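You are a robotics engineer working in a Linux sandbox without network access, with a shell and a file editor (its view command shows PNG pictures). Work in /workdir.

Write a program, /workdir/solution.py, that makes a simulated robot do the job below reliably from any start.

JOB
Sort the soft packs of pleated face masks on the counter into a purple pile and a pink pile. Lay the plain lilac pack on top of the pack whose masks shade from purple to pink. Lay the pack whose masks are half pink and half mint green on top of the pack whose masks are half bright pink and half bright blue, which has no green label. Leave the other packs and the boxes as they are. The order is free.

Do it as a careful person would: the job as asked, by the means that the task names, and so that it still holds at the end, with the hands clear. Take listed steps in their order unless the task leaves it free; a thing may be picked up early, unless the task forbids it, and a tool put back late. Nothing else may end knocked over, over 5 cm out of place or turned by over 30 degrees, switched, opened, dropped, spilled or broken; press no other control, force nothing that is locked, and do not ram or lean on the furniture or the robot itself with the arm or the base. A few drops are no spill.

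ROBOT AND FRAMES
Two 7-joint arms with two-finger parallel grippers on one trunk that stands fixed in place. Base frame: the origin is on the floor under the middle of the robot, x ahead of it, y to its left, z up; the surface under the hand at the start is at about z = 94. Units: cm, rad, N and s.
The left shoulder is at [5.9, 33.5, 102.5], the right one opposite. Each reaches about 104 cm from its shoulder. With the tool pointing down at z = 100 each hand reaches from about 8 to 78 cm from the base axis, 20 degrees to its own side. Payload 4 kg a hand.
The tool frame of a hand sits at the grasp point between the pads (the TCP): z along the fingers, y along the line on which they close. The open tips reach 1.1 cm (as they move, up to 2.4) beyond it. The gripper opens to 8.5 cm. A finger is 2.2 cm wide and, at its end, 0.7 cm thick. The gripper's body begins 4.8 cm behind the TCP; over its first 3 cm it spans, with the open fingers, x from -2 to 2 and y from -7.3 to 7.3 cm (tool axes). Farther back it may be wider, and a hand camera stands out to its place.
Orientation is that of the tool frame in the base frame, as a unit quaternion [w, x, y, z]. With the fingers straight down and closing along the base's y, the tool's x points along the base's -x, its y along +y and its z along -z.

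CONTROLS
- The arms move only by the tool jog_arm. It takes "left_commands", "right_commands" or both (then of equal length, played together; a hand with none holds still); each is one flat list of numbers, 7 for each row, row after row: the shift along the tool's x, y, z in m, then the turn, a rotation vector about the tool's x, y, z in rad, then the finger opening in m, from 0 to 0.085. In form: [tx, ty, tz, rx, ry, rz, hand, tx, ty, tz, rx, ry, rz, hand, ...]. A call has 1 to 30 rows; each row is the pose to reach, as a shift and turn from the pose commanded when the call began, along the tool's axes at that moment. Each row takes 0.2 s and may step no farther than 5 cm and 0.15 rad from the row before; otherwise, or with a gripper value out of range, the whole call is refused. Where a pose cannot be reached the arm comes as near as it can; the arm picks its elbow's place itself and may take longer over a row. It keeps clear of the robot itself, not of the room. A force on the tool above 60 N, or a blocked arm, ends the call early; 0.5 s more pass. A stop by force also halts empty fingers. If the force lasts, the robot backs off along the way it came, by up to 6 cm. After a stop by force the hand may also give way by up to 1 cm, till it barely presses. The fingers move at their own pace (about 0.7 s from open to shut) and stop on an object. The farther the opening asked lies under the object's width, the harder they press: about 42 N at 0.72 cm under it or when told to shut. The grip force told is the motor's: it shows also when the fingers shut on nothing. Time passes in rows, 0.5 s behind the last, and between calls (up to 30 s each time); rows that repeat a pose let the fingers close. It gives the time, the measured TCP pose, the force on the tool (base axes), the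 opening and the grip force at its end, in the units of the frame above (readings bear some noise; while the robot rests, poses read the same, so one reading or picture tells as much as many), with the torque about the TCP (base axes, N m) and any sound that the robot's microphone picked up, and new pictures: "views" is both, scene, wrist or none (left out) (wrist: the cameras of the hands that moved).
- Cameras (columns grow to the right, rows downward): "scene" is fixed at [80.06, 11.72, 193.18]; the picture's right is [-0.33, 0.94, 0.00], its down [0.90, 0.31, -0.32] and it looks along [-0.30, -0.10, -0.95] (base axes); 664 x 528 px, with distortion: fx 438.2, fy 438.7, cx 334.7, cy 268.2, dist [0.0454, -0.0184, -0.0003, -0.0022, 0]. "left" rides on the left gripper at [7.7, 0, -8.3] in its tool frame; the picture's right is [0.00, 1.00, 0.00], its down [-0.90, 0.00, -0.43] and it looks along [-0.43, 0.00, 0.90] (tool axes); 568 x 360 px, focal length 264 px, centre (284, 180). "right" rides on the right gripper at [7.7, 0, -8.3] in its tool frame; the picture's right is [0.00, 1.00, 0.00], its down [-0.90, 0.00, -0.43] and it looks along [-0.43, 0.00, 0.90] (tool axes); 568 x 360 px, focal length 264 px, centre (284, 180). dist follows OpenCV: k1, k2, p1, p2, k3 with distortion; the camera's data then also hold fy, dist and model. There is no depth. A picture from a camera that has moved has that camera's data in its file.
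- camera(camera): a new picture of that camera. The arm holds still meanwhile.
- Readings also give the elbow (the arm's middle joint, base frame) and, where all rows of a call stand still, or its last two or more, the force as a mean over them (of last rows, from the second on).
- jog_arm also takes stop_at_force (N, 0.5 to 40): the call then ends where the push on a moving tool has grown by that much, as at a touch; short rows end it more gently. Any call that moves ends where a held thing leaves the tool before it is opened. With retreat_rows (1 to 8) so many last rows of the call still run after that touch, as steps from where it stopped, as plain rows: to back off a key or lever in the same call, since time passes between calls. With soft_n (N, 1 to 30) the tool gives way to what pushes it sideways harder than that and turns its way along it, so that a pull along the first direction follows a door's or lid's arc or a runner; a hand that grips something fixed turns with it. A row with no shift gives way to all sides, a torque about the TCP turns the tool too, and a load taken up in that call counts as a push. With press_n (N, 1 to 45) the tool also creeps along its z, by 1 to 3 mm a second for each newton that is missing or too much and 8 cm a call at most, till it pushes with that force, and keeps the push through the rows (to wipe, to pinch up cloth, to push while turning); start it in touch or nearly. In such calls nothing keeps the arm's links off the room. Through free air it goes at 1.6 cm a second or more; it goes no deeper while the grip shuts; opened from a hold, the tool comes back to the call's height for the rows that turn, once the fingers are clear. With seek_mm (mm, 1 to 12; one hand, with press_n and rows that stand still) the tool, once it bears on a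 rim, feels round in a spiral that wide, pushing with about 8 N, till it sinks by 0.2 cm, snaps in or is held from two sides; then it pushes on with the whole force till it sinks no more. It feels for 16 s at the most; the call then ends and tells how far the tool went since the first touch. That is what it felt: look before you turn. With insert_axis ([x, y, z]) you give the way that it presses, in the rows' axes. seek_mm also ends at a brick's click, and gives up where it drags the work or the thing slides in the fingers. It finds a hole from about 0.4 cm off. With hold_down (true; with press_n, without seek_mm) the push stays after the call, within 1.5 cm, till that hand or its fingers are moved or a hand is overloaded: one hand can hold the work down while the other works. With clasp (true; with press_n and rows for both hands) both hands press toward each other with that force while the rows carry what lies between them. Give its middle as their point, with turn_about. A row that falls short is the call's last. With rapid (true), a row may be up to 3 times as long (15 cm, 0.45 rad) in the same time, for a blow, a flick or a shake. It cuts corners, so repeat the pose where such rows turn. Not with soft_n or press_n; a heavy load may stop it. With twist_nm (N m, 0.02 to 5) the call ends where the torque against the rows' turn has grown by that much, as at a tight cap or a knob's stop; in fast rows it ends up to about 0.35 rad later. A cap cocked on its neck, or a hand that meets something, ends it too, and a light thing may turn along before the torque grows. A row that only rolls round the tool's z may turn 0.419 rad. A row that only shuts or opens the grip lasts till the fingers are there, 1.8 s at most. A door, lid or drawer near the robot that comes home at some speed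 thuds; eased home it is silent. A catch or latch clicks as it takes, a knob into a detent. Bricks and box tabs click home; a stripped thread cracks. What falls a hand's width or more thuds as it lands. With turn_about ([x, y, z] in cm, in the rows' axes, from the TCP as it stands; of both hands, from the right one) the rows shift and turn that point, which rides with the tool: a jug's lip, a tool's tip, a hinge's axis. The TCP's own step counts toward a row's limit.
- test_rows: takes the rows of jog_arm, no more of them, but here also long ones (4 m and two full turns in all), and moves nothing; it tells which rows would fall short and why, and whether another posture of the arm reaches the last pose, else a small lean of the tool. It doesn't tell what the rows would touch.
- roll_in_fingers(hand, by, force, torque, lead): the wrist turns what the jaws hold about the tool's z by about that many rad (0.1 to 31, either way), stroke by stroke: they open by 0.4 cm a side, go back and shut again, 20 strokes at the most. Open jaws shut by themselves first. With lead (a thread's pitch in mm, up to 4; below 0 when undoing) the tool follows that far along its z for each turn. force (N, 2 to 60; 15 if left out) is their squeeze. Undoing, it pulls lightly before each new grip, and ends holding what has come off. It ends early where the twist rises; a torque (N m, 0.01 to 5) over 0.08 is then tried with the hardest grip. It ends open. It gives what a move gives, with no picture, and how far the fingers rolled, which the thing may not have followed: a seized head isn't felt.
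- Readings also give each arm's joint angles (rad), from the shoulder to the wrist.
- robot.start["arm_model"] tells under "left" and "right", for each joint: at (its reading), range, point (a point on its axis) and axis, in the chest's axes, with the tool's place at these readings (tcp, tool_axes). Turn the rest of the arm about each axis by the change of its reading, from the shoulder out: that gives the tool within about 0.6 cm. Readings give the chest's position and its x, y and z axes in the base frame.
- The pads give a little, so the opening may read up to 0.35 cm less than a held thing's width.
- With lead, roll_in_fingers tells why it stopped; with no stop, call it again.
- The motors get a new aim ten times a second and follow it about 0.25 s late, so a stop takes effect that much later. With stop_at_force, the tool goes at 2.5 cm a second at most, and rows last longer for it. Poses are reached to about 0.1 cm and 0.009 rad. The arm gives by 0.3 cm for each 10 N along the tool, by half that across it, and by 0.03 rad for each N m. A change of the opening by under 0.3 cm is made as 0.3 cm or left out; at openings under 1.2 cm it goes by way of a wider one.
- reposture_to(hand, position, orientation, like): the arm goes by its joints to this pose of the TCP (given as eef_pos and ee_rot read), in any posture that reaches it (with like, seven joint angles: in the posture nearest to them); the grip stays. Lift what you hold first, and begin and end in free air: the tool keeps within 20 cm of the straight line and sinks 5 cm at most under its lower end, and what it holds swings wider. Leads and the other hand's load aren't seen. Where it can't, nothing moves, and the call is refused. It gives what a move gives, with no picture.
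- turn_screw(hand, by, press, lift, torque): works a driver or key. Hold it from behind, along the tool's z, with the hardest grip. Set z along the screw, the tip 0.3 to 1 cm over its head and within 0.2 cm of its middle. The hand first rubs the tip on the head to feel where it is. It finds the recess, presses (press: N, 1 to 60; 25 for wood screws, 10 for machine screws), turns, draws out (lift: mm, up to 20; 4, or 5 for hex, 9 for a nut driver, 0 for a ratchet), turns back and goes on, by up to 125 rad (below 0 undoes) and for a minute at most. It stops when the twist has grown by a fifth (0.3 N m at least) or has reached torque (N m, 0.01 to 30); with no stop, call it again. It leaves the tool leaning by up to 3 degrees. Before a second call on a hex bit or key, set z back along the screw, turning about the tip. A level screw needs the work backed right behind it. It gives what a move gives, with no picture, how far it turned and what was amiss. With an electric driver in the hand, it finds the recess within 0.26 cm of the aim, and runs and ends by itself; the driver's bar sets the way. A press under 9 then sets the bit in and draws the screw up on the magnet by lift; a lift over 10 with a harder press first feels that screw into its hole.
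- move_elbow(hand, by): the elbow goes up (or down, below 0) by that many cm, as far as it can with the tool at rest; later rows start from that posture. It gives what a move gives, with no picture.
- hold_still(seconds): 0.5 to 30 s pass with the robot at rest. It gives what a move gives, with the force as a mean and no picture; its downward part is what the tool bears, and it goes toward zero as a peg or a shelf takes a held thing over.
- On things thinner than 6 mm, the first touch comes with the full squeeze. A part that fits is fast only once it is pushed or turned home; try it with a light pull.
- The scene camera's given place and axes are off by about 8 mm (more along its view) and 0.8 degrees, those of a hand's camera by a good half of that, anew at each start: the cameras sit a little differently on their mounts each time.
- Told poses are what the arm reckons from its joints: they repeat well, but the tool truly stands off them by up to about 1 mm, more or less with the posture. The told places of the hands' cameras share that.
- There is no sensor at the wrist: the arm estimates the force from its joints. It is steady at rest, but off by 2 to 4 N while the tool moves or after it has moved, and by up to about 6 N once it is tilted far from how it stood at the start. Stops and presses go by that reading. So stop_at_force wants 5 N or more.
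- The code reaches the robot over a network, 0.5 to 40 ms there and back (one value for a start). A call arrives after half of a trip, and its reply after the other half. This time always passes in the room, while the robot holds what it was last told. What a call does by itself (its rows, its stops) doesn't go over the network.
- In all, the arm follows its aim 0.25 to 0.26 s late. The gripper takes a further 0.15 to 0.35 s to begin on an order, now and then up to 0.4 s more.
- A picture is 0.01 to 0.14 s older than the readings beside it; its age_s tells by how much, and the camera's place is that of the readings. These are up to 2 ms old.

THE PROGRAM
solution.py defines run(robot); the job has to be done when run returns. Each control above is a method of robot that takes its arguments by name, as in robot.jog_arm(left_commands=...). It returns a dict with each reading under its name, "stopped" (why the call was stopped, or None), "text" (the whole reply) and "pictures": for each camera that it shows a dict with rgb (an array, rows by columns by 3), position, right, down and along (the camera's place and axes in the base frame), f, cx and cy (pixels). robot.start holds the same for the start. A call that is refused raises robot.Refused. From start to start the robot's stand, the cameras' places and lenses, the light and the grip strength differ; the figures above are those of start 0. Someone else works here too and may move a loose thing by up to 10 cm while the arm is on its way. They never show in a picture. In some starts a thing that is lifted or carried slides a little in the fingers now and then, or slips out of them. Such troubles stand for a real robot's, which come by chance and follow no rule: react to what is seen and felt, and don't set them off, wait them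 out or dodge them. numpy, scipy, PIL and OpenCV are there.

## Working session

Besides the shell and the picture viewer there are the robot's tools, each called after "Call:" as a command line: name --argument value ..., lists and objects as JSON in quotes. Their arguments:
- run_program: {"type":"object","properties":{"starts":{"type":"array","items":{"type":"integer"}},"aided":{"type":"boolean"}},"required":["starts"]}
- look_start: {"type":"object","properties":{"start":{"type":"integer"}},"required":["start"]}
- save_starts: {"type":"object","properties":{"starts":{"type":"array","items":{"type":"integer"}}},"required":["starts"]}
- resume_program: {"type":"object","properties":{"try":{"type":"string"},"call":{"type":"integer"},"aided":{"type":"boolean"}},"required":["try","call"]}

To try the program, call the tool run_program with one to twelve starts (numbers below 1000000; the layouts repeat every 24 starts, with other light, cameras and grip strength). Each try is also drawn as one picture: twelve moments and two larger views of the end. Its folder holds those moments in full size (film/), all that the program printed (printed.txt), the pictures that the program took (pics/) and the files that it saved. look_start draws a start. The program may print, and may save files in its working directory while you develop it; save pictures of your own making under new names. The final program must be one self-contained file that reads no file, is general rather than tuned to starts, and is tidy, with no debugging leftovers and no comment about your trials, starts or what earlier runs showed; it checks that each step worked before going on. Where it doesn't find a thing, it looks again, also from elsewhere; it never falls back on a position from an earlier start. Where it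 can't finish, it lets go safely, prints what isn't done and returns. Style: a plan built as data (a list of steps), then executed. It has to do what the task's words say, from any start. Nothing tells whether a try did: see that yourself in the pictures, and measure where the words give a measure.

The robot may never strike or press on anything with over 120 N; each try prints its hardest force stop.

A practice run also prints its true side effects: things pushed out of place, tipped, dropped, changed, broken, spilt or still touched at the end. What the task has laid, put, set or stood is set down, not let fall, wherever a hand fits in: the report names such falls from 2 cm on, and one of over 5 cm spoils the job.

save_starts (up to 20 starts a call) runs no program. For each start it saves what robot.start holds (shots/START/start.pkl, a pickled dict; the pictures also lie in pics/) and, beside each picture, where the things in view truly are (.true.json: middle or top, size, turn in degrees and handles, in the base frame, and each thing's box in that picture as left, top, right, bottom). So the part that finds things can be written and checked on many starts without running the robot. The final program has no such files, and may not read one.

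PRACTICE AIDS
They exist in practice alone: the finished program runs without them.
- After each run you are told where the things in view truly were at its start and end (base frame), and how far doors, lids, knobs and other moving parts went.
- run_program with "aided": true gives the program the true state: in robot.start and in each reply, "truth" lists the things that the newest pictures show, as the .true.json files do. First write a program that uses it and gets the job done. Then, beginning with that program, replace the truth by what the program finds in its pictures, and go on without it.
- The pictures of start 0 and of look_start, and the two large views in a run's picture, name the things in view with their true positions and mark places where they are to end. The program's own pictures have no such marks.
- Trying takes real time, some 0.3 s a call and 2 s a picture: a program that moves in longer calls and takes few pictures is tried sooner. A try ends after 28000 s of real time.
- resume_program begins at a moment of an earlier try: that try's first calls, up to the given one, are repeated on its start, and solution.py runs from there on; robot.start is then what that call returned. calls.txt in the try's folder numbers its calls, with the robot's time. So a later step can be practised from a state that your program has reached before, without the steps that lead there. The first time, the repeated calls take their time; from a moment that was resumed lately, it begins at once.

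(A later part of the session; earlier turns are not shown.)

```bash
cd /workdir && ls && ls dev && wc -l dev/p*.py && cat dev/p1_head.py dev/p3_vision.py
```

```text
__pycache__
dev
pics
runs
shots
solution.py
start0
am.py
build.sh
cam.py
crop.py
cs.py
dbg.py
ds.py
e1.py
e2.py
e3.py
e4.py
e5.py
e6.py
fake.py
fc.py
fc2.py
kin.py
lg.py
lib.py
ls.py
m0.png
m1.png
m2.png
m3.png
mont.py
p1_head.py
p2_arm.py
p2_arm_old.py
p3_stub.py
p3_vision.py
p4_old.py
p4_task.py
pm.py
scan.py
simik.py
sm.py
t1.py
t2.py
t3.py
tex.py
v.png
v.py
vt.py
vt2.py
vt3.py
x1.py
x2.py
x3.py
x4.py
   33 dev/p1_head.py
  251 dev/p2_arm.py
  234 dev/p2_arm_old.py
   33 dev/p3_stub.py
  191 dev/p3_vision.py
  216 dev/p4_old.py
  380 dev/p4_task.py
    6 dev/pm.py
 1344 total
"""Sorts soft packs of face masks into a purple pile and a pink pile.

A pack is found by its colours, pinched at one end, lifted till it hangs and draped
over the pack below, far end first. Lengths are in cm, in the base frame.
"""
from collections import namedtuple
from itertools import cycle

import cv2
import numpy as np
from scipy.ndimage import map_coordinates
from scipy.spatial.transform import Rotation

UP = np.array([0.0, 0.0, 1.0])
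COUNTER_Z = 94.0


class Trouble(Exception):
    """A step did not work."""


def heading(yaw):
    """The level unit vector at yaw degrees from the base's x."""
    return np.array([np.cos(np.radians(yaw)), np.sin(np.radians(yaw)), 0.0])


def wrap(degrees, period=360.0):
    return (degrees + period / 2) % period - period / 2


def grid(*values):
    """Every combination of the values, one in each row."""
    return np.stack(np.meshgrid(*values), -1).reshape(-1, len(values))


# ---------------------------------------------------------------------------- cameras

# How much more purple than green, and how much more blue than red (log ratios), with leeways.
Colour = namedtuple("Colour", "purple blue purple_leeway blue_leeway")


class Camera:
    def __init__(self, picture, shift=0.0):
        self.position = np.array(picture["position"]) + shift
        self.axes = np.array([picture["right"], picture["down"], picture["along"]])
        self.focal, self.centre = picture["f"], (picture["cx"], picture["cy"])

    def project(self, points):
        """The column, the row and the depth of each point."""
        x, y, depth = np.moveaxis((points - self.position) @ self.axes.T, -1, 0)
        scale = self.focal / np.maximum(depth, 0.01)
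        return self.centre[0] + scale * x, self.centre[1] + scale * y, depth

    def sample(self, image, points):
        """The image's value where each point shows; 0 outside the picture."""
        column, row, _ = self.project(points)
        return map_coordinates(image, [row, column], order=1)


def mount_error(picture, tool):
    """How far a hand's camera sits off its told place (tool axes), by its view of the fingers.

    The wide open fingers each show a light rim, with dark faces beside and behind it.
    """
    inner, outer, back = 4.42, 4.92, -2.65
    marks = []
    for side in (-1, 1):
        marks += [((1.1, side * inner, z), (0, side, 0)) for z in np.linspace(-2.5, 0.7, 12)]
        marks += [((1.1, side * outer, z), (0, -side, 0)) for z in np.linspace(-2.5, -0.4, 8)]
        marks += [((1.1, side * y, back), (0, 0, 1)) for y in np.linspace(4.48, 4.86, 10)]
    edges, inward = np.array(marks).transpose(1, 0, 2)
    camera = Camera(picture)
    light = np.log(cv2.GaussianBlur(picture["rgb"].mean(2), (0, 0), 0.8) + 10)
    error = np.zeros(3)
    for span, count, gap, full in ((1.8, 33, 0.1, 0.25), (0.15, 15, 0.05, 1.0)):
        errors = error + grid(*[np.linspace(-span, span, count)] * 3)
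        rim, beside = (camera.sample(light, tool.point + (points - errors[:, None]) @ tool.axes.T)
                       for points in (edges + gap * inward, edges - gap * inward))
        error = errors[np.tanh((rim - beside) / full).mean(1).argmax()]
    return error


class View(Camera):
    """A picture as evidence for colours: 1 where one shows, -1 where not, 0 where it is hidden."""

    def __init__(self, picture, shift, blockers):
        super().__init__(picture, shift)
        rgb = picture["rgb"].astype(np.float32)
        red, green, blue = np.moveaxis(np.log(cv2.GaussianBlur(rgb, (0, 0), 1.0) + 1), 2, 0)
        purple = (red + blue) / 2 - green
        self.purple, self.blue = purple - np.median(purple), blue - red
        light = rgb.mean(2)
        self.lit = np.clip((light / np.percentile(light, 98) - 0.3) / 0.3, 0, 1)
        self.free = np.ones(light.shape, np.uint8)
        for point, radius in blockers:
            column, row, depth = self.project(point)
            if depth > 2 * radius:
                size = round(self.focal * radius / depth)
                cv2.circle(self.free, (round(column), round(row)), size, 0, -1)

    def evidence(self, colour):
        miss = (((self.purple - colour.purple) / colour.purple_leeway) ** 2
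                + ((self.blue - colour.blue) / colour.blue_leeway) ** 2)
        return (2 * self.lit / (1 + miss ** 3) - 1) * self.free


# ---------------------------------------------------------------------------- packs

PACK_HALF = 12.5                # from a pack's middle to its foot, and to the end of its clear flap
PACK_THICK = 1.1
MASKS = (-11.2, 6.8)            # where the masks begin and end, from the middle toward the flap
MASKS_HALF_WIDTH = 4.9
OVERHANG = 8.5                  # the length at the foot that may bend over an edge
GOOD_MATCH, FAIR_MATCH = 0.42, 0.3

Kind = namedtuple("Kind", "name bands")
Band = namedtuple("Band", "colour right left")
PINK = Colour(0.31, 0.07, 0.12, 0.27)
LILAC = Kind("lilac", [Band(Colour(0.11, 0.36, 0.065, 0.27), -5, 5)])
PURPLE_PINK = Kind("purple and pink", [Band(Colour(0.24, 0.52, 0.075, 0.27), -5, 0),
                                       Band(PINK, 2.8, 5)])
PINK_MINT = Kind("pink and green", [Band(PINK, -5, -1.3),
                                    Band(Colour(-0.24, 0.47, 0.13, 0.35), 1.5, 5)])
PINK_BLUE = Kind("pink and blue", [Band(PINK, -5, -1),
                                   Band(Colour(-0.06, 1.0, 0.14, 0.35), 1.8, 5)])


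class Pack(namedtuple("Pack", "x y z yaw slope lean bend")):
    """A lying pack: the middle of its top, its way from foot to flap, its rise along that way
    and to the left, and by how many rad its foot hangs down."""

    def at(self, along, across=0.0):
        """A point of the top; with arrays for the fields or the arguments, many points."""
        free = np.maximum(0, OVERHANG - PACK_HALF - along)
        half = self.bend * free / OVERHANG / 2
        chord = free * np.sinc(half / np.pi)
        along = along + free - chord * np.cos(half)
        cos, sin = np.cos(np.radians(self.yaw)), np.sin(np.radians(self.yaw))
        height = self.slope * along + self.lean * across - chord * np.sin(half)
        return np.stack([self.x + cos * along - sin * across,
                         self.y + sin * along + cos * across, self.z + height], -1)


class Matcher:
    """Rates how well packs of one kind, many at once, agree with some views."""

    def __init__(self, kind, views):
        self.kind = kind
        self.maps = [[(view, view.evidence(band.colour)) for view in views] for band in kind.bands]

    def probes(self, spacing=0.6, gaps=(0.15, 0.8, 0.4, 1.5), up_to=PACK_HALF):
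        """For each band: places on either side of the masks' outline, and 1 within, -1 without."""
        side = MASKS_HALF_WIDTH
        outline = [(along, way * side, 0, -way) for way in (-1, 1)
                   for along in np.arange(MASKS[0] + 0.8, MASKS[1] - 0.5, spacing)]
        outline += [(end, across, -np.sign(end), 0) for end in MASKS
                    for across in np.linspace(0.8 - side, side - 0.8, round(14 / spacing))]
        probes = np.array([(along + sign * gap * forward, across + sign * gap * left, sign, across)
                           for (along, across, forward, left), gap in zip(outline, cycle(gaps))
                           for sign in (1, -1) if along < up_to])
        return [probes[(probes[:, 3] >= band.right) & (probes[:, 3] <= band.left), :3].T
                for band in self.kind.bands]

    def agreement(self, packs, probes):
        """By view and pack: 1 for a perfect match and 0 for none, with weight on the worst band."""
        many = Pack(*packs.T[..., None])
        bands = []
        for maps, (along, across, sign) in zip(self.maps, probes):
            points = many.at(along, across)
            bands.append([view.sample(image, points) @ sign / len(sign) for view, image in maps])
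        return (np.mean(bands, 0) + np.min(bands, 0)) / 2

    def rate(self, packs, probes):
        """The agreement with all views, less a little for lying askew or bent."""
        oddness = ((packs[:, 4:] / (1, 1, 4)) ** 2).sum(1)
        return self.agreement(packs, probes).mean(0) - 0.2 * oddness

    def improve(self, seeds, spread, probes):
        """The best pack that differential evolution breeds, and each view's agreement with it."""
        random, size = np.random.default_rng(0), 70
        packs = random.normal(np.resize(seeds, (size, 7)), spread)
        ratings = self.rate(packs, probes)
        for _ in range(60):
            good = packs[random.choice(np.argsort(-ratings)[:size // 6], size)]
            steps = good - packs + random.permutation(packs) - random.permutation(packs)
            trials = packs + random.uniform(0.4, 0.9, (size, 1)) * steps
            trial_ratings = self.rate(trials, probes)
            better = trial_ratings > ratings
            packs[better], ratings[better] = trials[better], trial_ratings[better]
        best = packs[ratings.argmax()]
        return Pack(*best), self.agreement(best[None], probes)[:, 0]


def find_pack(kind, views, expected=None):
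    """Searches the whole counter for a lying pack; gives it, or None.

    A pack of one colour looks alike from both ends: its flap is taken to point the expected
    way, or else away from the robot.
    """
    matcher = Matcher(kind, views)
    turns = np.arange(-180, 180, 20) if len(kind.bands) > 1 else np.arange(-80, 90, 20)
    seeds = grid(np.arange(18, 95, 3), np.arange(-60, 61, 3), COUNTER_Z + np.array([2, 5, 8]),
                 turns + (expected.yaw if expected else 0), 0, 0, 0)
    seeds = seeds[np.argsort(-matcher.rate(seeds, matcher.probes(5.0, [1.8])))[:12]]
    if expected:
        seeds[-3:] = expected
    seeds[:, 3] = seeds[0, 3] + wrap(seeds[:, 3] - seeds[0, 3])
    pack, agreement = matcher.improve(seeds, (1, 1, 1, 6, 0.08, 0.08, 0.3), matcher.probes())
    return pack if agreement.max() > GOOD_MATCH and pack.z < COUNTER_Z + 12 else None


def track_pack(kind, views, pack):
    """Finds a pack that is near where it was, as high and as tilted; gives it, or None."""
    matcher = Matcher(kind, views)
    pack, agreement = matcher.improve(pack, (1.5, 1.5, 0, 5, 0, 0, 0), matcher.probes())
    return pack if agreement.max() > GOOD_MATCH else None


def fit_foot(kind, views, pack):
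    """Shifts a pack till its foot fits all of some close views; gives it, or None."""
    matcher = Matcher(kind, views)
    probes = matcher.probes(0.2, [0.06, 0.3, 0.15, 0.7], MASKS[0] + 4)
    pack, agreement = matcher.improve(pack, (0.4, 0.4, 0.5, 2, 0, 0.04, 0), probes)
    return pack if agreement.min() > FAIR_MATCH else None
```

```bash
cd /workdir && cat dev/p2_arm.py
```

```text
# ---------------------------------------------------------------------------- arms

SIDE = {"left": 1, "right": -1}
MAST = np.array([-3.4, 0.0])    # the robot's own mast, between the shoulders
GIRTH = np.array([8.5] * 14 + [3.0])    # room kept round each point of an arm's spine
FINGER_BALLS = [(0.4, 0.5, 1.0), (0.5, 1.7, 1.2), (0.8, 3, 1.5), (1.5, 5, 2.2)]   # out, back, radius
WIDE_OPEN = 8.5
MAX_ROWS = 30

Pose = namedtuple("Pose", "point axes opening")
Choice = namedtuple("Choice", "merit number angles")


def tip_reach(opening):
    """How far the fingertips stand out beyond the TCP."""
    return 2.4 - 1.3 * (opening / WIDE_OPEN) ** 2


def between(first, last, step, turn):
    """Evenly spaced poses after the first, up to the last."""
    spin = Rotation.from_matrix(first.axes.T @ last.axes).as_rotvec()
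    shift, grip = last.point - first.point, last.opening - first.opening
    count = int(np.ceil(max(np.linalg.norm(shift) / step, np.linalg.norm(spin) / turn,
                            abs(grip) / 2 / step, 1)))
    return [Pose(first.point + part * shift,
                 first.axes @ Rotation.from_rotvec(part * spin).as_matrix(),
                 first.opening + part * grip)
            for part in np.arange(1, count + 1) / count]


class Kinematics:
    """One arm's joints; every method works on many postures at once."""

    TURN_WEIGHT = 30.0

    def __init__(self, model, chest, chest_axes):
        self.rest = np.array(model["at"])
        self.low, self.high = np.array(model["range"]).T
        self.points = np.array(model["point"]) @ chest_axes + chest
        axes = np.array(model["axis"]) @ chest_axes
        self.axes = axes / np.linalg.norm(axes, axis=1, keepdims=True)
        self.tcp = np.array(model["tcp"]) @ chest_axes + chest
        self.tool = (np.array(model["tool_axes"]) @ chest_axes).T

    def forward(self, angles):
        """The TCP, the tool's axes, and a point on and the way of each joint's axis."""
        turn = np.tile(np.eye(3), (len(angles), 1, 1))
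        shift = np.zeros((len(angles), 3))
        points, axes = [], []
        for point, axis, change in zip(self.points, self.axes, (angles - self.rest).T):
            points.append(turn @ point + shift)
            axes.append(turn @ axis)
            turn = turn @ Rotation.from_rotvec(change[:, None] * axis).as_matrix()
            shift = points[-1] - turn @ point
        return turn @ self.tcp + shift, turn @ self.tool, np.stack(points, 1), np.stack(axes, 1)

    def solve(self, angles, point, tool, rounds):
        """Goes toward a pose by the least change of the joints; also gives what is missing."""
        for done in range(rounds + 1):
            tcp, now, points, axes = self.forward(angles)
            spin = Rotation.from_matrix(tool @ now.transpose(0, 2, 1)).as_rotvec()
            error = np.hstack([point - tcp, self.TURN_WEIGHT * spin])
            if done == rounds:
                return angles, np.linalg.norm(error, axis=1)
            slopes = np.dstack([np.cross(axes, tcp[:, None] - points), self.TURN_WEIGHT * axes])
            damped = slopes.transpose(0, 2, 1) @ slopes + 4 * np.eye(6)
            change = (slopes @ np.linalg.solve(damped, error[..., None]))[..., 0]
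            change /= np.maximum(1, np.abs(change).max(1, keepdims=True) / 0.5)
            angles = np.clip(angles + change, self.low, self.high)

    def spine(self, angles):
        """Points along the middle of the arm, from the shoulder to the TCP."""
        tcp, _, points, _ = self.forward(angles)
        knots = [points[:, 1], points[:, 3], points[:, 5], tcp]
        return np.stack([a + part * (b - a) for a, b in zip(knots, knots[1:])
                         for part in np.linspace(0, 1, 5)], 1)

    def room(self, angles, other_spine):
        """The least margin, in cm, to joint ends, the mast, the counter and the other arm."""
        spine = self.spine(angles)
        joints = np.minimum(angles - self.low, self.high - angles)
        joints[:, 3] *= 2.5
        apart = np.linalg.norm(spine[:, :, None] - other_spine, axis=3) - GIRTH - GIRTH[:, None]
        return np.minimum.reduce([
            12 * joints.min(1),
            np.linalg.norm(spine[..., :2] - MAST, axis=2).min(1) - 9,
            np.linalg.norm(spine[:, 4, :2] - MAST, axis=1) - 16,
            spine[:, 4:10, 2].min(1) - (COUNTER_Z + 14),
            apart.min((1, 2))])


class Arm:
    """One arm: moves along poses in the base frame and looks through its hand's camera."""

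    SEEDS = 1000
    LEAST_ROOM, AMPLE_ROOM = 0.5, 4.0

    def __init__(self, rig, name):
        self.rig, self.name = rig, name
        start = rig.readings
        self.joints = Kinematics(start["arm_model"][name], np.array(start["chest position"]),
                                 np.array(start["chest axes"]))
        self.opening = min(self.reading("opening"), WIDE_OPEN)
        self.camera_error = mount_error(start["pictures"][name], self.pose)

    def reading(self, what):
        return self.rig.readings[f"{self.name}_{what}"]

    @property
    def other(self):
        return next(arm for arm in self.rig.arms if arm is not self)

    @property
    def angles(self):
        return np.array([self.reading("joint angles")])

    @property
    def pose(self):
        w, x, y, z = self.reading("ee_rot")
        axes = Rotation.from_quat([x, y, z, w]).as_matrix()
        return Pose(np.array(self.reading("eef_pos")), axes, self.opening)

    @property
    def spine(self):
        return self.joints.spine(self.angles)[0]

    @property
    def finger_balls(self):
        """Balls, as middle and radius, that cover the fingers."""
        point, axes, opening = self.pose
        return [(point + axes @ (0, side * (opening / 2 + out), tip_reach(opening) - back), radius)
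                for side in (-1, 1) for out, back, radius in FINGER_BALLS]

    def view(self):
        self.rig.call("camera", camera=self.name)
        blockers = self.finger_balls + self.other.finger_balls
        blockers += [(point, 6.0) for point in self.other.spine[:-1]]
        return View(self.rig.readings["pictures"][self.name], self.pose.axes @ self.camera_error,
                    blockers)

    def _room_along(self, angles, points, tools):
        """The least room of each posture on its way through its own row of poses."""
        other = self.other.spine
        least = self.joints.room(angles, other)
        for leg in range(1, points.shape[1]):
            shift = points[:, leg] - points[:, leg - 1]
            spin = Rotation.from_matrix(
                tools[:, leg - 1].transpose(0, 2, 1) @ tools[:, leg]).as_rotvec()
            count = int(max(np.abs(shift).max() / 4, np.abs(spin).max() / 0.2)) + 1
            for part in np.arange(1, count + 1) / count:
                tool = tools[:, leg - 1] @ Rotation.from_rotvec(part * spin).as_matrix()
                angles, miss = self.joints.solve(angles, points[:, leg - 1] + part * shift, tool, 2)
                least = np.minimum(least, np.where(miss < 0.5, self.joints.room(angles, other), -1))
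        return least

    def can_follow(self, path):
        """Whether the path can be run from the present posture."""
        path = [self.pose] + path
        points = np.array([[pose.point for pose in path]])
        tools = np.array([[pose.axes for pose in path]])
        return self._room_along(self.angles, points, tools)[0] > 0.3

    def _choices(self, paths, costs):
        """Postures from which one of the equally long paths can be run, the best first."""
        random = self.rig.random
        which = np.resize(np.arange(len(paths)), min(self.SEEDS, 200 * len(paths)))
        points = np.array([[pose.point for pose in path] for path in paths])[which]
        tools = np.array([[pose.axes for pose in path] for path in paths])[which]
        seeds = 0.8 * random.uniform(self.joints.low, self.joints.high, (len(which), 7))
        seeds[:len(which) // 3] = (seeds[:len(which) // 3] + 3 * self.angles) / 4
        choices = []
        for spread in (0.3, 0.15, 0.0):
            angles, miss = self.joints.solve(seeds, points[:, 0], tools[:, 0], 20)
            found = np.flatnonzero(miss < 0.2)
            if not len(found):
                break
            angles, numbers = angles[found], which[found]
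            room = self._room_along(angles, points[found], tools[found])
            merit = (np.minimum(room, self.AMPLE_ROOM) - 10 * (room < self.LEAST_ROOM)
                     - np.array(costs)[numbers] - 0.3 * np.abs(angles - self.angles).max(1))
            choices += [Choice(merit[i], numbers[i], angles[i])
                        for i in np.flatnonzero(room >= self.LEAST_ROOM)]
            best = np.argsort(-merit)[:12]
            seeds = random.normal(angles[random.choice(best, len(which))], spread)
        return sorted(choices, key=lambda choice: -choice.merit)

    def begin(self, paths, costs):
        """Goes through free air to the start of the best path; gives its number, or None."""
        refused = []
        for choice in self._choices(paths, costs):
            if len(refused) >= 6 or any(np.abs(choice.angles - old).max() < 0.7 for old in refused):
                continue
            pose = paths[choice.number][0]
            x, y, z, w = Rotation.from_matrix(pose.axes).as_quat().tolist()
            try:
                self.rig.call("reposture_to", hand=self.name, position=pose.point.tolist(),
                              orientation=[w, x, y, z], like=choice.angles.tolist())
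            except Trouble:
                refused.append(choice.angles)
                continue
            self._check_arrival(pose)
            return choice.number
        return None

    def follow(self, path, step=3.0, turn=0.12, **options):
        """Runs straight from pose to pose, by at most step cm and turn rad a row."""
        poses = [self.pose]
        for pose in path:
            poses += between(poses[-1], pose, step, turn)
        for first in range(1, len(poses), MAX_ROWS):
            piece = poses[first:first + MAX_ROWS]
            self.jog(piece, **options)
            self._check_arrival(piece[-1])

    def jog(self, poses, **options):
        """Sends one row for each pose; gives why the call was stopped, if it was."""
        base, rows = self.pose, []
        for pose in poses:
            rows += (base.axes.T @ (pose.point - base.point) / 100).tolist()
            rows += Rotation.from_matrix(base.axes.T @ pose.axes).as_rotvec().tolist()
            rows.append(float(np.clip(pose.opening / 100, 0, 0.085)))
        self.rig.call("jog_arm", **{f"{self.name}_commands": rows}, **options)
        self.opening = poses[-1].opening
        return self.rig.readings["stopped"]

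    def _check_arrival(self, pose):
        if self.rig.readings["stopped"]:
            raise Trouble(f"the {self.name} arm stopped: {self.rig.readings['stopped']}")
        if np.linalg.norm(self.pose.point - pose.point) > 1.2:
            raise Trouble(f"the {self.name} arm fell short of its aim")


class Rig:
    """The robot with its latest readings."""

    def __init__(self, robot):
        self.robot = robot
        self.readings = dict(robot.start)
        self.random = np.random.default_rng(0)
        self.arms = [Arm(self, name) for name in SIDE]

    def call(self, control, **arguments):
        try:
            self.readings.update(getattr(self.robot, control)(**arguments))
        except self.robot.Refused as refusal:
            raise Trouble(f"{control} was refused: {refusal}") from refusal

    def views(self):
        return [arm.view() for arm in self.arms]
```

```bash
cd /workdir && cat dev/p4_task.py; cat dev/dbg.py
```

```text
# ---------------------------------------------------------------------------- grips

def seen(pack, kind):
    if pack is None:
        raise Trouble(f"the {kind.name} pack cannot be made out")
    return pack


def pitched(yaw, pitch):
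    """The way of fingers that point along yaw and pitch degrees down, and the way up from them."""
    cos, sin = np.cos(np.radians(pitch)), np.sin(np.radians(pitch))
    return cos * heading(yaw) - sin * UP, sin * heading(yaw) + cos * UP


class EdgeGrip(namedtuple("EdgeGrip", "pitch skew roll")):
    """Holds a pack by its overhanging foot, with one finger below and one above."""

    DEPTH = 3.2                 # how much of the pack lies between the pads
    PINCH = 0.5                 # the opening that holds it without crushing it
    # Rows of forward, up and pitch for the lower fingertip; on leaving also the opening.
    PEEL = [(4, 3, 40), (5, 7, 40), (8, 11, 36), (12, 15, 32), (16, 19, 26), (21, 25, 20)]
    DRAPE = [(15.5, 23, 15), (15, 19.5, 15), (10.5, 17, 24), (6.5, 13.5, 32), (3.2, 9, 36),
             (1, 4.5, 38), (0, 1.7, 38)]
    LEAVE = [(0, 1.7, 36, 3), (0, 3, 21, 4), (-7, 2, 24, 4), (-8, 18, 35, 4)]

    @classmethod
    def choices(cls):
        """Every such grip, with its cost."""
        return {cls(pitch, skew, roll): 0.1 * (pitch - 35) + 0.06 * abs(skew)
                for pitch, skew, roll in grid((35, 40, 45, 50), range(-20, 21, 10), (0, 180))}

    def pose(self, point, yaw, pitch, opening=PINCH, depth=0.0):
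        """Puts the lower pad, depth behind its tip, at a point of a pack that lies along yaw."""
        along, closing = pitched(yaw, pitch)
        axes = np.column_stack([np.cross(closing, along), closing, along])
        axes = axes @ Rotation.from_euler("YZ", [self.skew, self.roll], degrees=True).as_matrix()
        point = point + depth * along + opening / 2 * closing - tip_reach(opening) * axes[:, 2]
        return Pose(point, axes, opening)

    def at_foot(self, pack, forward, up, opening=6.5):
        edge = pack.at(-PACK_HALF) - PACK_THICK / 2 * UP
        return self.pose(edge + forward * heading(pack.yaw) + up * UP, pack.yaw, self.pitch,
                         opening, self.DEPTH)

    def approach(self, pack):
        return [self.at_foot(pack, forward, up)
                for forward, up in ((-4, 17), (1, 6.5), (-4, 5), (-4, -0.4), (0, -0.4))]

    def lifting(self, pack):
        edge = pack._replace(bend=0).at(-PACK_HALF)
        return [self.pose(edge + forward * heading(pack.yaw) + up * UP, pack.yaw,
                          min(pitch, self.pitch)) for forward, up, pitch in self.PEEL]

    def laying(self, place):
        """Sets the flap of the hanging pack down and swings the foot down about it."""
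        spot, far = place.at(self.DEPTH - PACK_HALF), place.at(PACK_HALF)
        stretch = 1 + (far[2] - spot[2]) / self.DRAPE[1][1]
        return [self.pose(spot + forward * heading(place.yaw) + up * stretch * UP, place.yaw, pitch)
                for forward, up, pitch in self.DRAPE]

    def leaving(self, place):
        spot = place.at(self.DEPTH - PACK_HALF)
        return [self.pose(spot + forward * heading(place.yaw) + up * UP, place.yaw, pitch, opening)
                for forward, up, pitch, opening in self.LEAVE]

    def take(self, arm, kind, pack):
        """Measures the foot from two sides, slides the lower finger under it and shuts."""
        arm.follow(self.approach(pack)[1:2])
        views = [arm.view()]
        pack = seen(track_pack(kind, views + [arm.other.view()], pack), kind)
        arm.follow(self.approach(pack)[2:4], step=2.0)
        pack = seen(fit_foot(kind, views + [arm.view()], pack), kind)
        arm.follow(self.approach(pack)[4:], step=1.5)
        raised = pack._replace(bend=min(pack.bend, 0))
        shut = self.at_foot(raised, 0.4, 2.5, self.PINCH)
        arm.follow([self.at_foot(raised, 0, 0)] + [shut] * 4, step=0.3)
        return pack

    def release(self, arm, place):
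        """Draws the lower finger out flat and briskly, so that the pack does not follow it."""
        opened, flat, out, above = self.leaving(place)
        arm.follow([opened] * 4 + [flat], step=1.5, turn=0.07)
        arm.follow([out, out], step=10.0, turn=0.3, rapid=True)
        arm.follow([above], step=1.5)


class TopGrip(namedtuple("TopGrip", "pitch turn")):
    """Pinches up a fold along the middle of a pack that has no room beneath its foot."""

    SPAN = 7.0
    MIDDLE = sum(MASKS) / 2

    @classmethod
    def choices(cls):
        """Every such grip, with its cost."""
        return {cls(pitch, end + skew): 0.04 * abs(pitch - 65) + 0.08 * abs(skew)
                for pitch, end, skew in grid((45, 55, 65, 80), (0, 180), (-20, 0, 20))}

    def pose(self, pack, up, opening=0.0):
        """Puts both fingertips, side by side, so far over the middle of the masks."""
        along, top = pitched(pack.yaw + self.turn, self.pitch - np.clip(up - 4, 0, 12))
        axes = np.column_stack([top, np.cross(along, top), along])
        point = pack.at(self.MIDDLE) + (up + 1.1 * top[2]) * UP
        return Pose(point - tip_reach(opening) * along, axes, opening)

    def approach(self, pack):
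        return [self.pose(pack, up, self.SPAN) for up in (18, 4, 1.2, -2)]

    def lifting(self, pack):
        return [self.pose(pack, up) for up in (4, COUNTER_Z + 20 - pack.z)]

    def laying(self, place):
        return self.lifting(place)[::-1] + [self.pose(place, 1.0)]

    def leaving(self, place):
        return [self.pose(place, up, self.SPAN) for up in (1.4, 4, 18)]

    def take(self, arm, kind, pack):
        """Comes down till it touches, then shuts while it presses lightly."""
        _, low, near, deepest = self.approach(pack)
        arm.follow([low, near], step=2.0)
        arm.jog(between(near, deepest, 0.2, 0.1), stop_at_force=5)
        up = 1.2 + arm.pose.point[2] - near.point[2]
        shutting = [self.pose(pack, up, opening) for opening in np.linspace(self.SPAN, 0, 12)]
        arm.jog(shutting + shutting[-1:] * 2, press_n=7, insert_axis=(-UP @ near.axes).tolist())
        if arm.reading("opening") < 0.1:
            arm.follow([self.pose(pack, up + 1, self.SPAN)] * 4, step=0.5)
            raise Trouble(f"the fingers caught no fold of the {kind.name} pack")
        return pack

    def release(self, arm, place):
        opened, *rising = self.leaving(place)
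        arm.follow([opened] * 3, step=0.4)
        arm.follow(rising, step=1.5)


# ---------------------------------------------------------------------------- steps

HAND_CAMERA = np.array([7.7, 0.0, -8.3])
CLEAR_Z = COUNTER_Z + 23        # above this, a hand is in free air
# Pairs of places for the hands' cameras, each with the point that it looks at.
LOOKOUTS = [{"left": ((42, 48, 140), (56, 10, 97)), "right": ((42, -44, 140), (56, -3, 97))},
            {"left": ((48, 28, 144), (70, 14, 95)), "right": ((48, -28, 144), (70, -14, 95))},
            {"left": ((38, 45, 142), (38, 15, 95)), "right": ((38, -45, 142), (38, -15, 95))}]
NEAT = (1.8, 10)                # shift and turn within which a pack is let go without a new try
PILED = (3.5, 25)               # shift and turn within which two packs make a pile


class Pile:
    """One pack that goes on another, with what has been seen and decided about them."""

    def __init__(self, top_kind, bottom_kind):
        self.top_kind, self.bottom_kind = top_kind, bottom_kind
        self.top = self.bottom = self.arm = self.grip = self.aim = None
        self.done = False
        self.failures = 0

    def __str__(self):
        return f"the {self.top_kind.name} pack on the {self.bottom_kind.name} pack"

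    def place(self, yaw):
        """Where the top pack should lie, with its flap toward the end that is nearer to yaw."""
        pack = self.bottom._replace(bend=0)
        if abs(wrap(pack.yaw - yaw)) <= 90:
            return pack
        return pack._replace(yaw=wrap(pack.yaw + 180), slope=-pack.slope, lean=-pack.lean)

    def within(self, shift, turn):
        return (np.hypot(self.top.x - self.bottom.x, self.top.y - self.bottom.y) <= shift
                and abs(wrap(self.top.yaw - self.bottom.yaw, 180)) <= turn)


def lookout_pose(eye, point):
    """The pose in which a hand's camera looks from eye at point, over the fingers."""
    eye = np.array(eye, float)
    sight = (point - eye) / np.linalg.norm(point - eye)
    level = np.cross(sight, UP) / np.linalg.norm(np.cross(sight, UP))
    axes = np.column_stack([np.cross(level, sight), level, sight])
    axes = axes @ Rotation.from_euler("y", 11, degrees=True).as_matrix()
    return Pose(eye - axes @ HAND_CAMERA, axes, WIDE_OPEN)


def go_to_lookout(arm, lookouts=LOOKOUTS[0]):
    """Backs the empty hand out, raises it and takes it to its lookout."""
    pose = lookout_pose(*lookouts[arm.name])
    point, axes, opening = arm.pose
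    if np.linalg.norm(point - pose.point) < 2:
        return
    if point[2] < CLEAR_Z - 10:
        point = point - 5 * axes[:, 2]
        arm.follow([Pose(point, axes, max(opening, 4.0))], step=1.5)
    if point[2] < CLEAR_Z or opening < WIDE_OPEN:
        arm.follow([Pose(point + max(0, CLEAR_Z - point[2]) * UP, axes, WIDE_OPEN)])
    if arm.begin([[pose]], [0]) is None:
        raise Trouble(f"the {arm.name} hand cannot reach its lookout")


def survey(rig, pile):
    """Finds both packs, if need be from several lookouts, and sees whether they are piled."""
    for lookouts in LOOKOUTS:
        for arm in sorted(rig.arms, key=lambda arm: arm is not pile.arm):
            go_to_lookout(arm, lookouts)
        views = rig.views()
        top = find_pack(pile.top_kind, views, pile.top)
        bottom = find_pack(pile.bottom_kind, views, pile.bottom)
        pile.top, pile.bottom = top or pile.top, bottom or pile.bottom
        covered = top and pile.bottom and pile.within(PACK_HALF + 3, 90)
        pile.done = bool(covered) and pile.within(*PILED)
        if top and bottom or covered:
            return
    missing = pile.bottom_kind if top else pile.top_kind
    raise Trouble(f"the {missing.name} pack is not to be seen from any lookout")


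def choose_grip(rig, pile):
    """Picks a hand and a grip that can go the whole way, and takes the hand over the pack."""
    for arm in rig.arms:
        go_to_lookout(arm)
    top = pile.top
    overhangs = top.z > COUNTER_Z + 5.2 and top.at(-PACK_HALF)[2] > COUNTER_Z + 3.7
    outward = wrap(pile.bottom.yaw, 180)
    for style in (EdgeGrip, TopGrip) if overhangs and pile.failures < 3 else (TopGrip,):
        grips, costs = zip(*style.choices().items())
        for aim in (pile.place(outward), pile.place(outward + 180)):
            paths = [whole_way(grip, top, aim) for grip in grips]
            for arm in sorted(rig.arms, key=lambda arm: -SIDE[arm.name] * top.y):
                number = arm.begin(paths, costs)
                if number is not None:
                    pile.arm, pile.grip, pile.aim = arm, grips[number], aim
                    return
    raise Trouble(f"no hand can carry the {pile.top_kind.name} pack to its pile")


def whole_way(grip, pack, place):
    return grip.approach(pack) + grip.lifting(pack) + grip.laying(place) + grip.leaving(place)


def take(rig, pile):
    pile.top = seen(find_pack(pile.top_kind, rig.views(), pile.top), pile.top_kind)
    if not pile.arm.can_follow(whole_way(pile.grip, pile.top, pile.aim)):
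        raise Trouble(f"the {pile.top_kind.name} pack is out of this grip's reach")
    pile.top = pile.grip.take(pile.arm, pile.top_kind, pile.top)


def lies_loose(pile):
    """Whether the free hand sees the top pack lying on the counter, away from the fingers."""
    pack = find_pack(pile.top_kind, [pile.arm.other.view()], pile.top)
    if pack is None:
        return False
    spine = pack.at(np.linspace(-PACK_HALF, PACK_HALF, 9))
    return np.linalg.norm(spine - pile.arm.pose.point, axis=1).min() > 10


def lift(rig, pile):
    pile.arm.follow(pile.grip.lifting(pile.top), step=1.5)
    if lies_loose(pile):
        raise Trouble(f"the {pile.top_kind.name} pack did not come up with the hand")


def carry(rig, pile):
    """Takes the pack over its pile and looks where the lower pack lies now."""
    pile.arm.follow(pile.grip.laying(pile.aim)[:1], step=2.5, turn=0.07)
    if lies_loose(pile):
        raise Trouble(f"the {pile.top_kind.name} pack slipped out of the fingers")
    for lookouts in LOOKOUTS:
        go_to_lookout(pile.arm.other, lookouts)
        views = rig.views()
        bottom = (track_pack(pile.bottom_kind, views, pile.bottom)
                  or find_pack(pile.bottom_kind, views, pile.bottom))
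        if bottom:
            break
    go_to_lookout(pile.arm.other)
    pile.bottom = seen(bottom, pile.bottom_kind)
    pile.aim = pile.place(pile.aim.yaw)


def corrected(aim, lies, place, turn):
    """The aim, turned so far, that takes a pack to its place, if the last aim left it as it lies."""
    offset = np.array([aim.x - lies.x, aim.y - lies.y, 0.0])
    along, across = offset @ heading(place.yaw - turn), offset @ heading(place.yaw - turn + 90)
    return Pack(*place.at(along, across), aim.yaw + turn, *place[4:])


def lay(rig, pile):
    """Lays the pack down and looks at it; if it lies askew, lifts it and lays it anew."""
    arm, grip, place = pile.arm, pile.grip, pile.aim
    for tries_left in (2, 1, 0):
        way_down = grip.laying(pile.aim)
        arm.follow(way_down, step=1.2, turn=0.07)
        lies = find_pack(pile.top_kind, rig.views(), place._replace(z=place.z + PACK_THICK))
        pile.top = lies or place
        if pile.within(*NEAT) or not pile.within(8, 40) or not tries_left:
            return
        aims = [corrected(pile.aim, lies, place, share * wrap(place.yaw - lies.yaw))
                for share in (1, 0.5, 0)]
        aims = [aim for aim in aims
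                if arm.can_follow(way_down[::-1] + grip.laying(aim) + grip.leaving(aim))]
        if not aims:
            return
        arm.follow(way_down[::-1], step=1.5)
        pile.aim = aims[0]


def let_go(rig, pile):
    pile.grip.release(pile.arm, pile.aim)


def inspect(rig, pile):
    survey(rig, pile)
    if not pile.done:
        raise Trouble(f"the {pile.top_kind.name} pack does not lie squarely on its pile")


def free_hand(pile):
    """After a failed step: sets down what the hand may still hold, before it opens."""
    arm = pile.arm
    if arm is None or arm.opening > 1 or lies_loose(pile):
        return
    try:
        way_down = pile.grip.laying(pile.aim)
        nearest = np.argmin([np.linalg.norm(pose.point - arm.pose.point) for pose in way_down])
        if np.linalg.norm(way_down[nearest].point - arm.pose.point) > 8:
            nearest = 0
            rise = max(0, way_down[0].point[2] - arm.pose.point[2])
            arm.follow([arm.pose._replace(point=arm.pose.point + rise * UP)], step=1.2)
        arm.follow(way_down[nearest:], step=1.2, turn=0.07)
        pile.grip.release(arm, pile.aim)
    except Trouble:
        now = arm.pose
        low = now._replace(point=np.append(now.point[:2], COUNTER_Z + 3))
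        arm.jog(between(now, low, 2.0, 0.1), stop_at_force=6)
        arm.follow([arm.pose._replace(opening=4.0)] * 4)


# ---------------------------------------------------------------------------- plan

Step = namedtuple("Step", "action pile")
MAX_FAILURES = 5


def make_plan(piles):
    actions = (survey, choose_grip, take, lift, carry, lay, let_go, inspect)
    plan = [Step(action, pile) for pile in piles for action in actions]
    return plan + [Step(inspect, pile) for pile in piles[:-1]]


def execute(rig, plan):
    """Runs the steps; after one that fails, begins that pile's steps again."""
    index = 0
    while index < len(plan):
        action, pile = plan[index]
        index += 1
        if pile.failures >= MAX_FAILURES or (pile.done and action is not inspect):
            continue
        try:
            action(rig, pile)
        except Trouble as trouble:
            print(f"{action.__name__} failed: {trouble}")
            pile.failures += 1
            index = plan.index(Step(survey, pile))
            attempt(free_hand, pile)


def attempt(action, subject):
    try:
        action(subject)
    except Trouble as trouble:
        print(f"{action.__name__} failed: {trouble}")


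def run(robot):
    rig = Rig(robot)
    piles = [Pile(LILAC, PURPLE_PINK), Pile(PINK_MINT, PINK_BLUE)]
    execute(rig, make_plan(piles))
    for arm in rig.arms:
        attempt(go_to_lookout, arm)
    for pile in piles:
        print(f"{'Done' if pile.done else 'NOT done'}: {pile}.")

np.set_printoptions(precision=1,suppress=True,linewidth=170)
import pickle,time
LOG=[];STEP=[''];LAST={}
_call=Rig.call
def trace(*a):
    with open('trace.txt','a') as f:print(*a,file=f)
def _dbg_call(self,control,**a):
    _call(self,control,**a);L=self.readings
    LOG.append({k:v for k,v in L.items() if k not in('pictures','arm_model')}|{'control':control,'step':STEP[0],'pic':L['pictures'][a['camera']] if control=='camera' else None,'cam':a.get('camera')})
    with open('log.pkl','ab') as f:pickle.dump(LOG[-1],f)
    if control=='camera':return
    h=a.get('hand') or ('left' if 'left_commands' in a else 'right')
    extra=[l for l in L['text'].split('\n') if l and not l.startswith(('time','left_','right_','chest')) and 'joints allow' not in l]
    trace(len(LOG),STEP[0],control[:4],L['time'],h,np.array(L[h+'_eef_pos']),'op',L[h+'_opening'],'F',L[h+'_wrist_force'],*extra,L['stopped'] or '')
    if (extra or L['stopped']) and 'as much as was asked' not in L['text']:print('!!',len(LOG),L['time'],[e[:130] for e in extra])
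Rig.call=_dbg_call
def T(rig,n):
    return ([t for t in rig.readings.get('truth',[]) if t['name'].startswith(n)] or [{}])[0]
def _wrap(f):
    def g(*a):
        if not(f.__name__=='survey' and STEP[0]=='inspect' and DEPTH[0]):STEP[0]=f.__name__
        DEPTH[0]+=1
        try:f(*a)
        finally:DEPTH[0]-=1
        if f.__name__=='choose_grip':trace('GRIP',a[1].arm.name,type(a[1].grip).__name__,np.array(a[1].grip))
    g.__name__=f.__name__;return g
DEPTH=[0]
for _n in 'survey choose_grip take lift carry lay let_go inspect free_hand'.split():globals()[_n]=_wrap(globals()[_n])
_imp=Matcher.improve
def _dbg_imp(self,*a):
    p,g=_imp(self,*a);trace('   fit',len(LOG),self.kind.name,np.array(p[:4]),np.array2string(np.r_[p[4:],9,g],precision=2),'foot',np.array2string(p.at(-12.5),precision=2));return p,g
Matcher.improve=_dbg_imp
```

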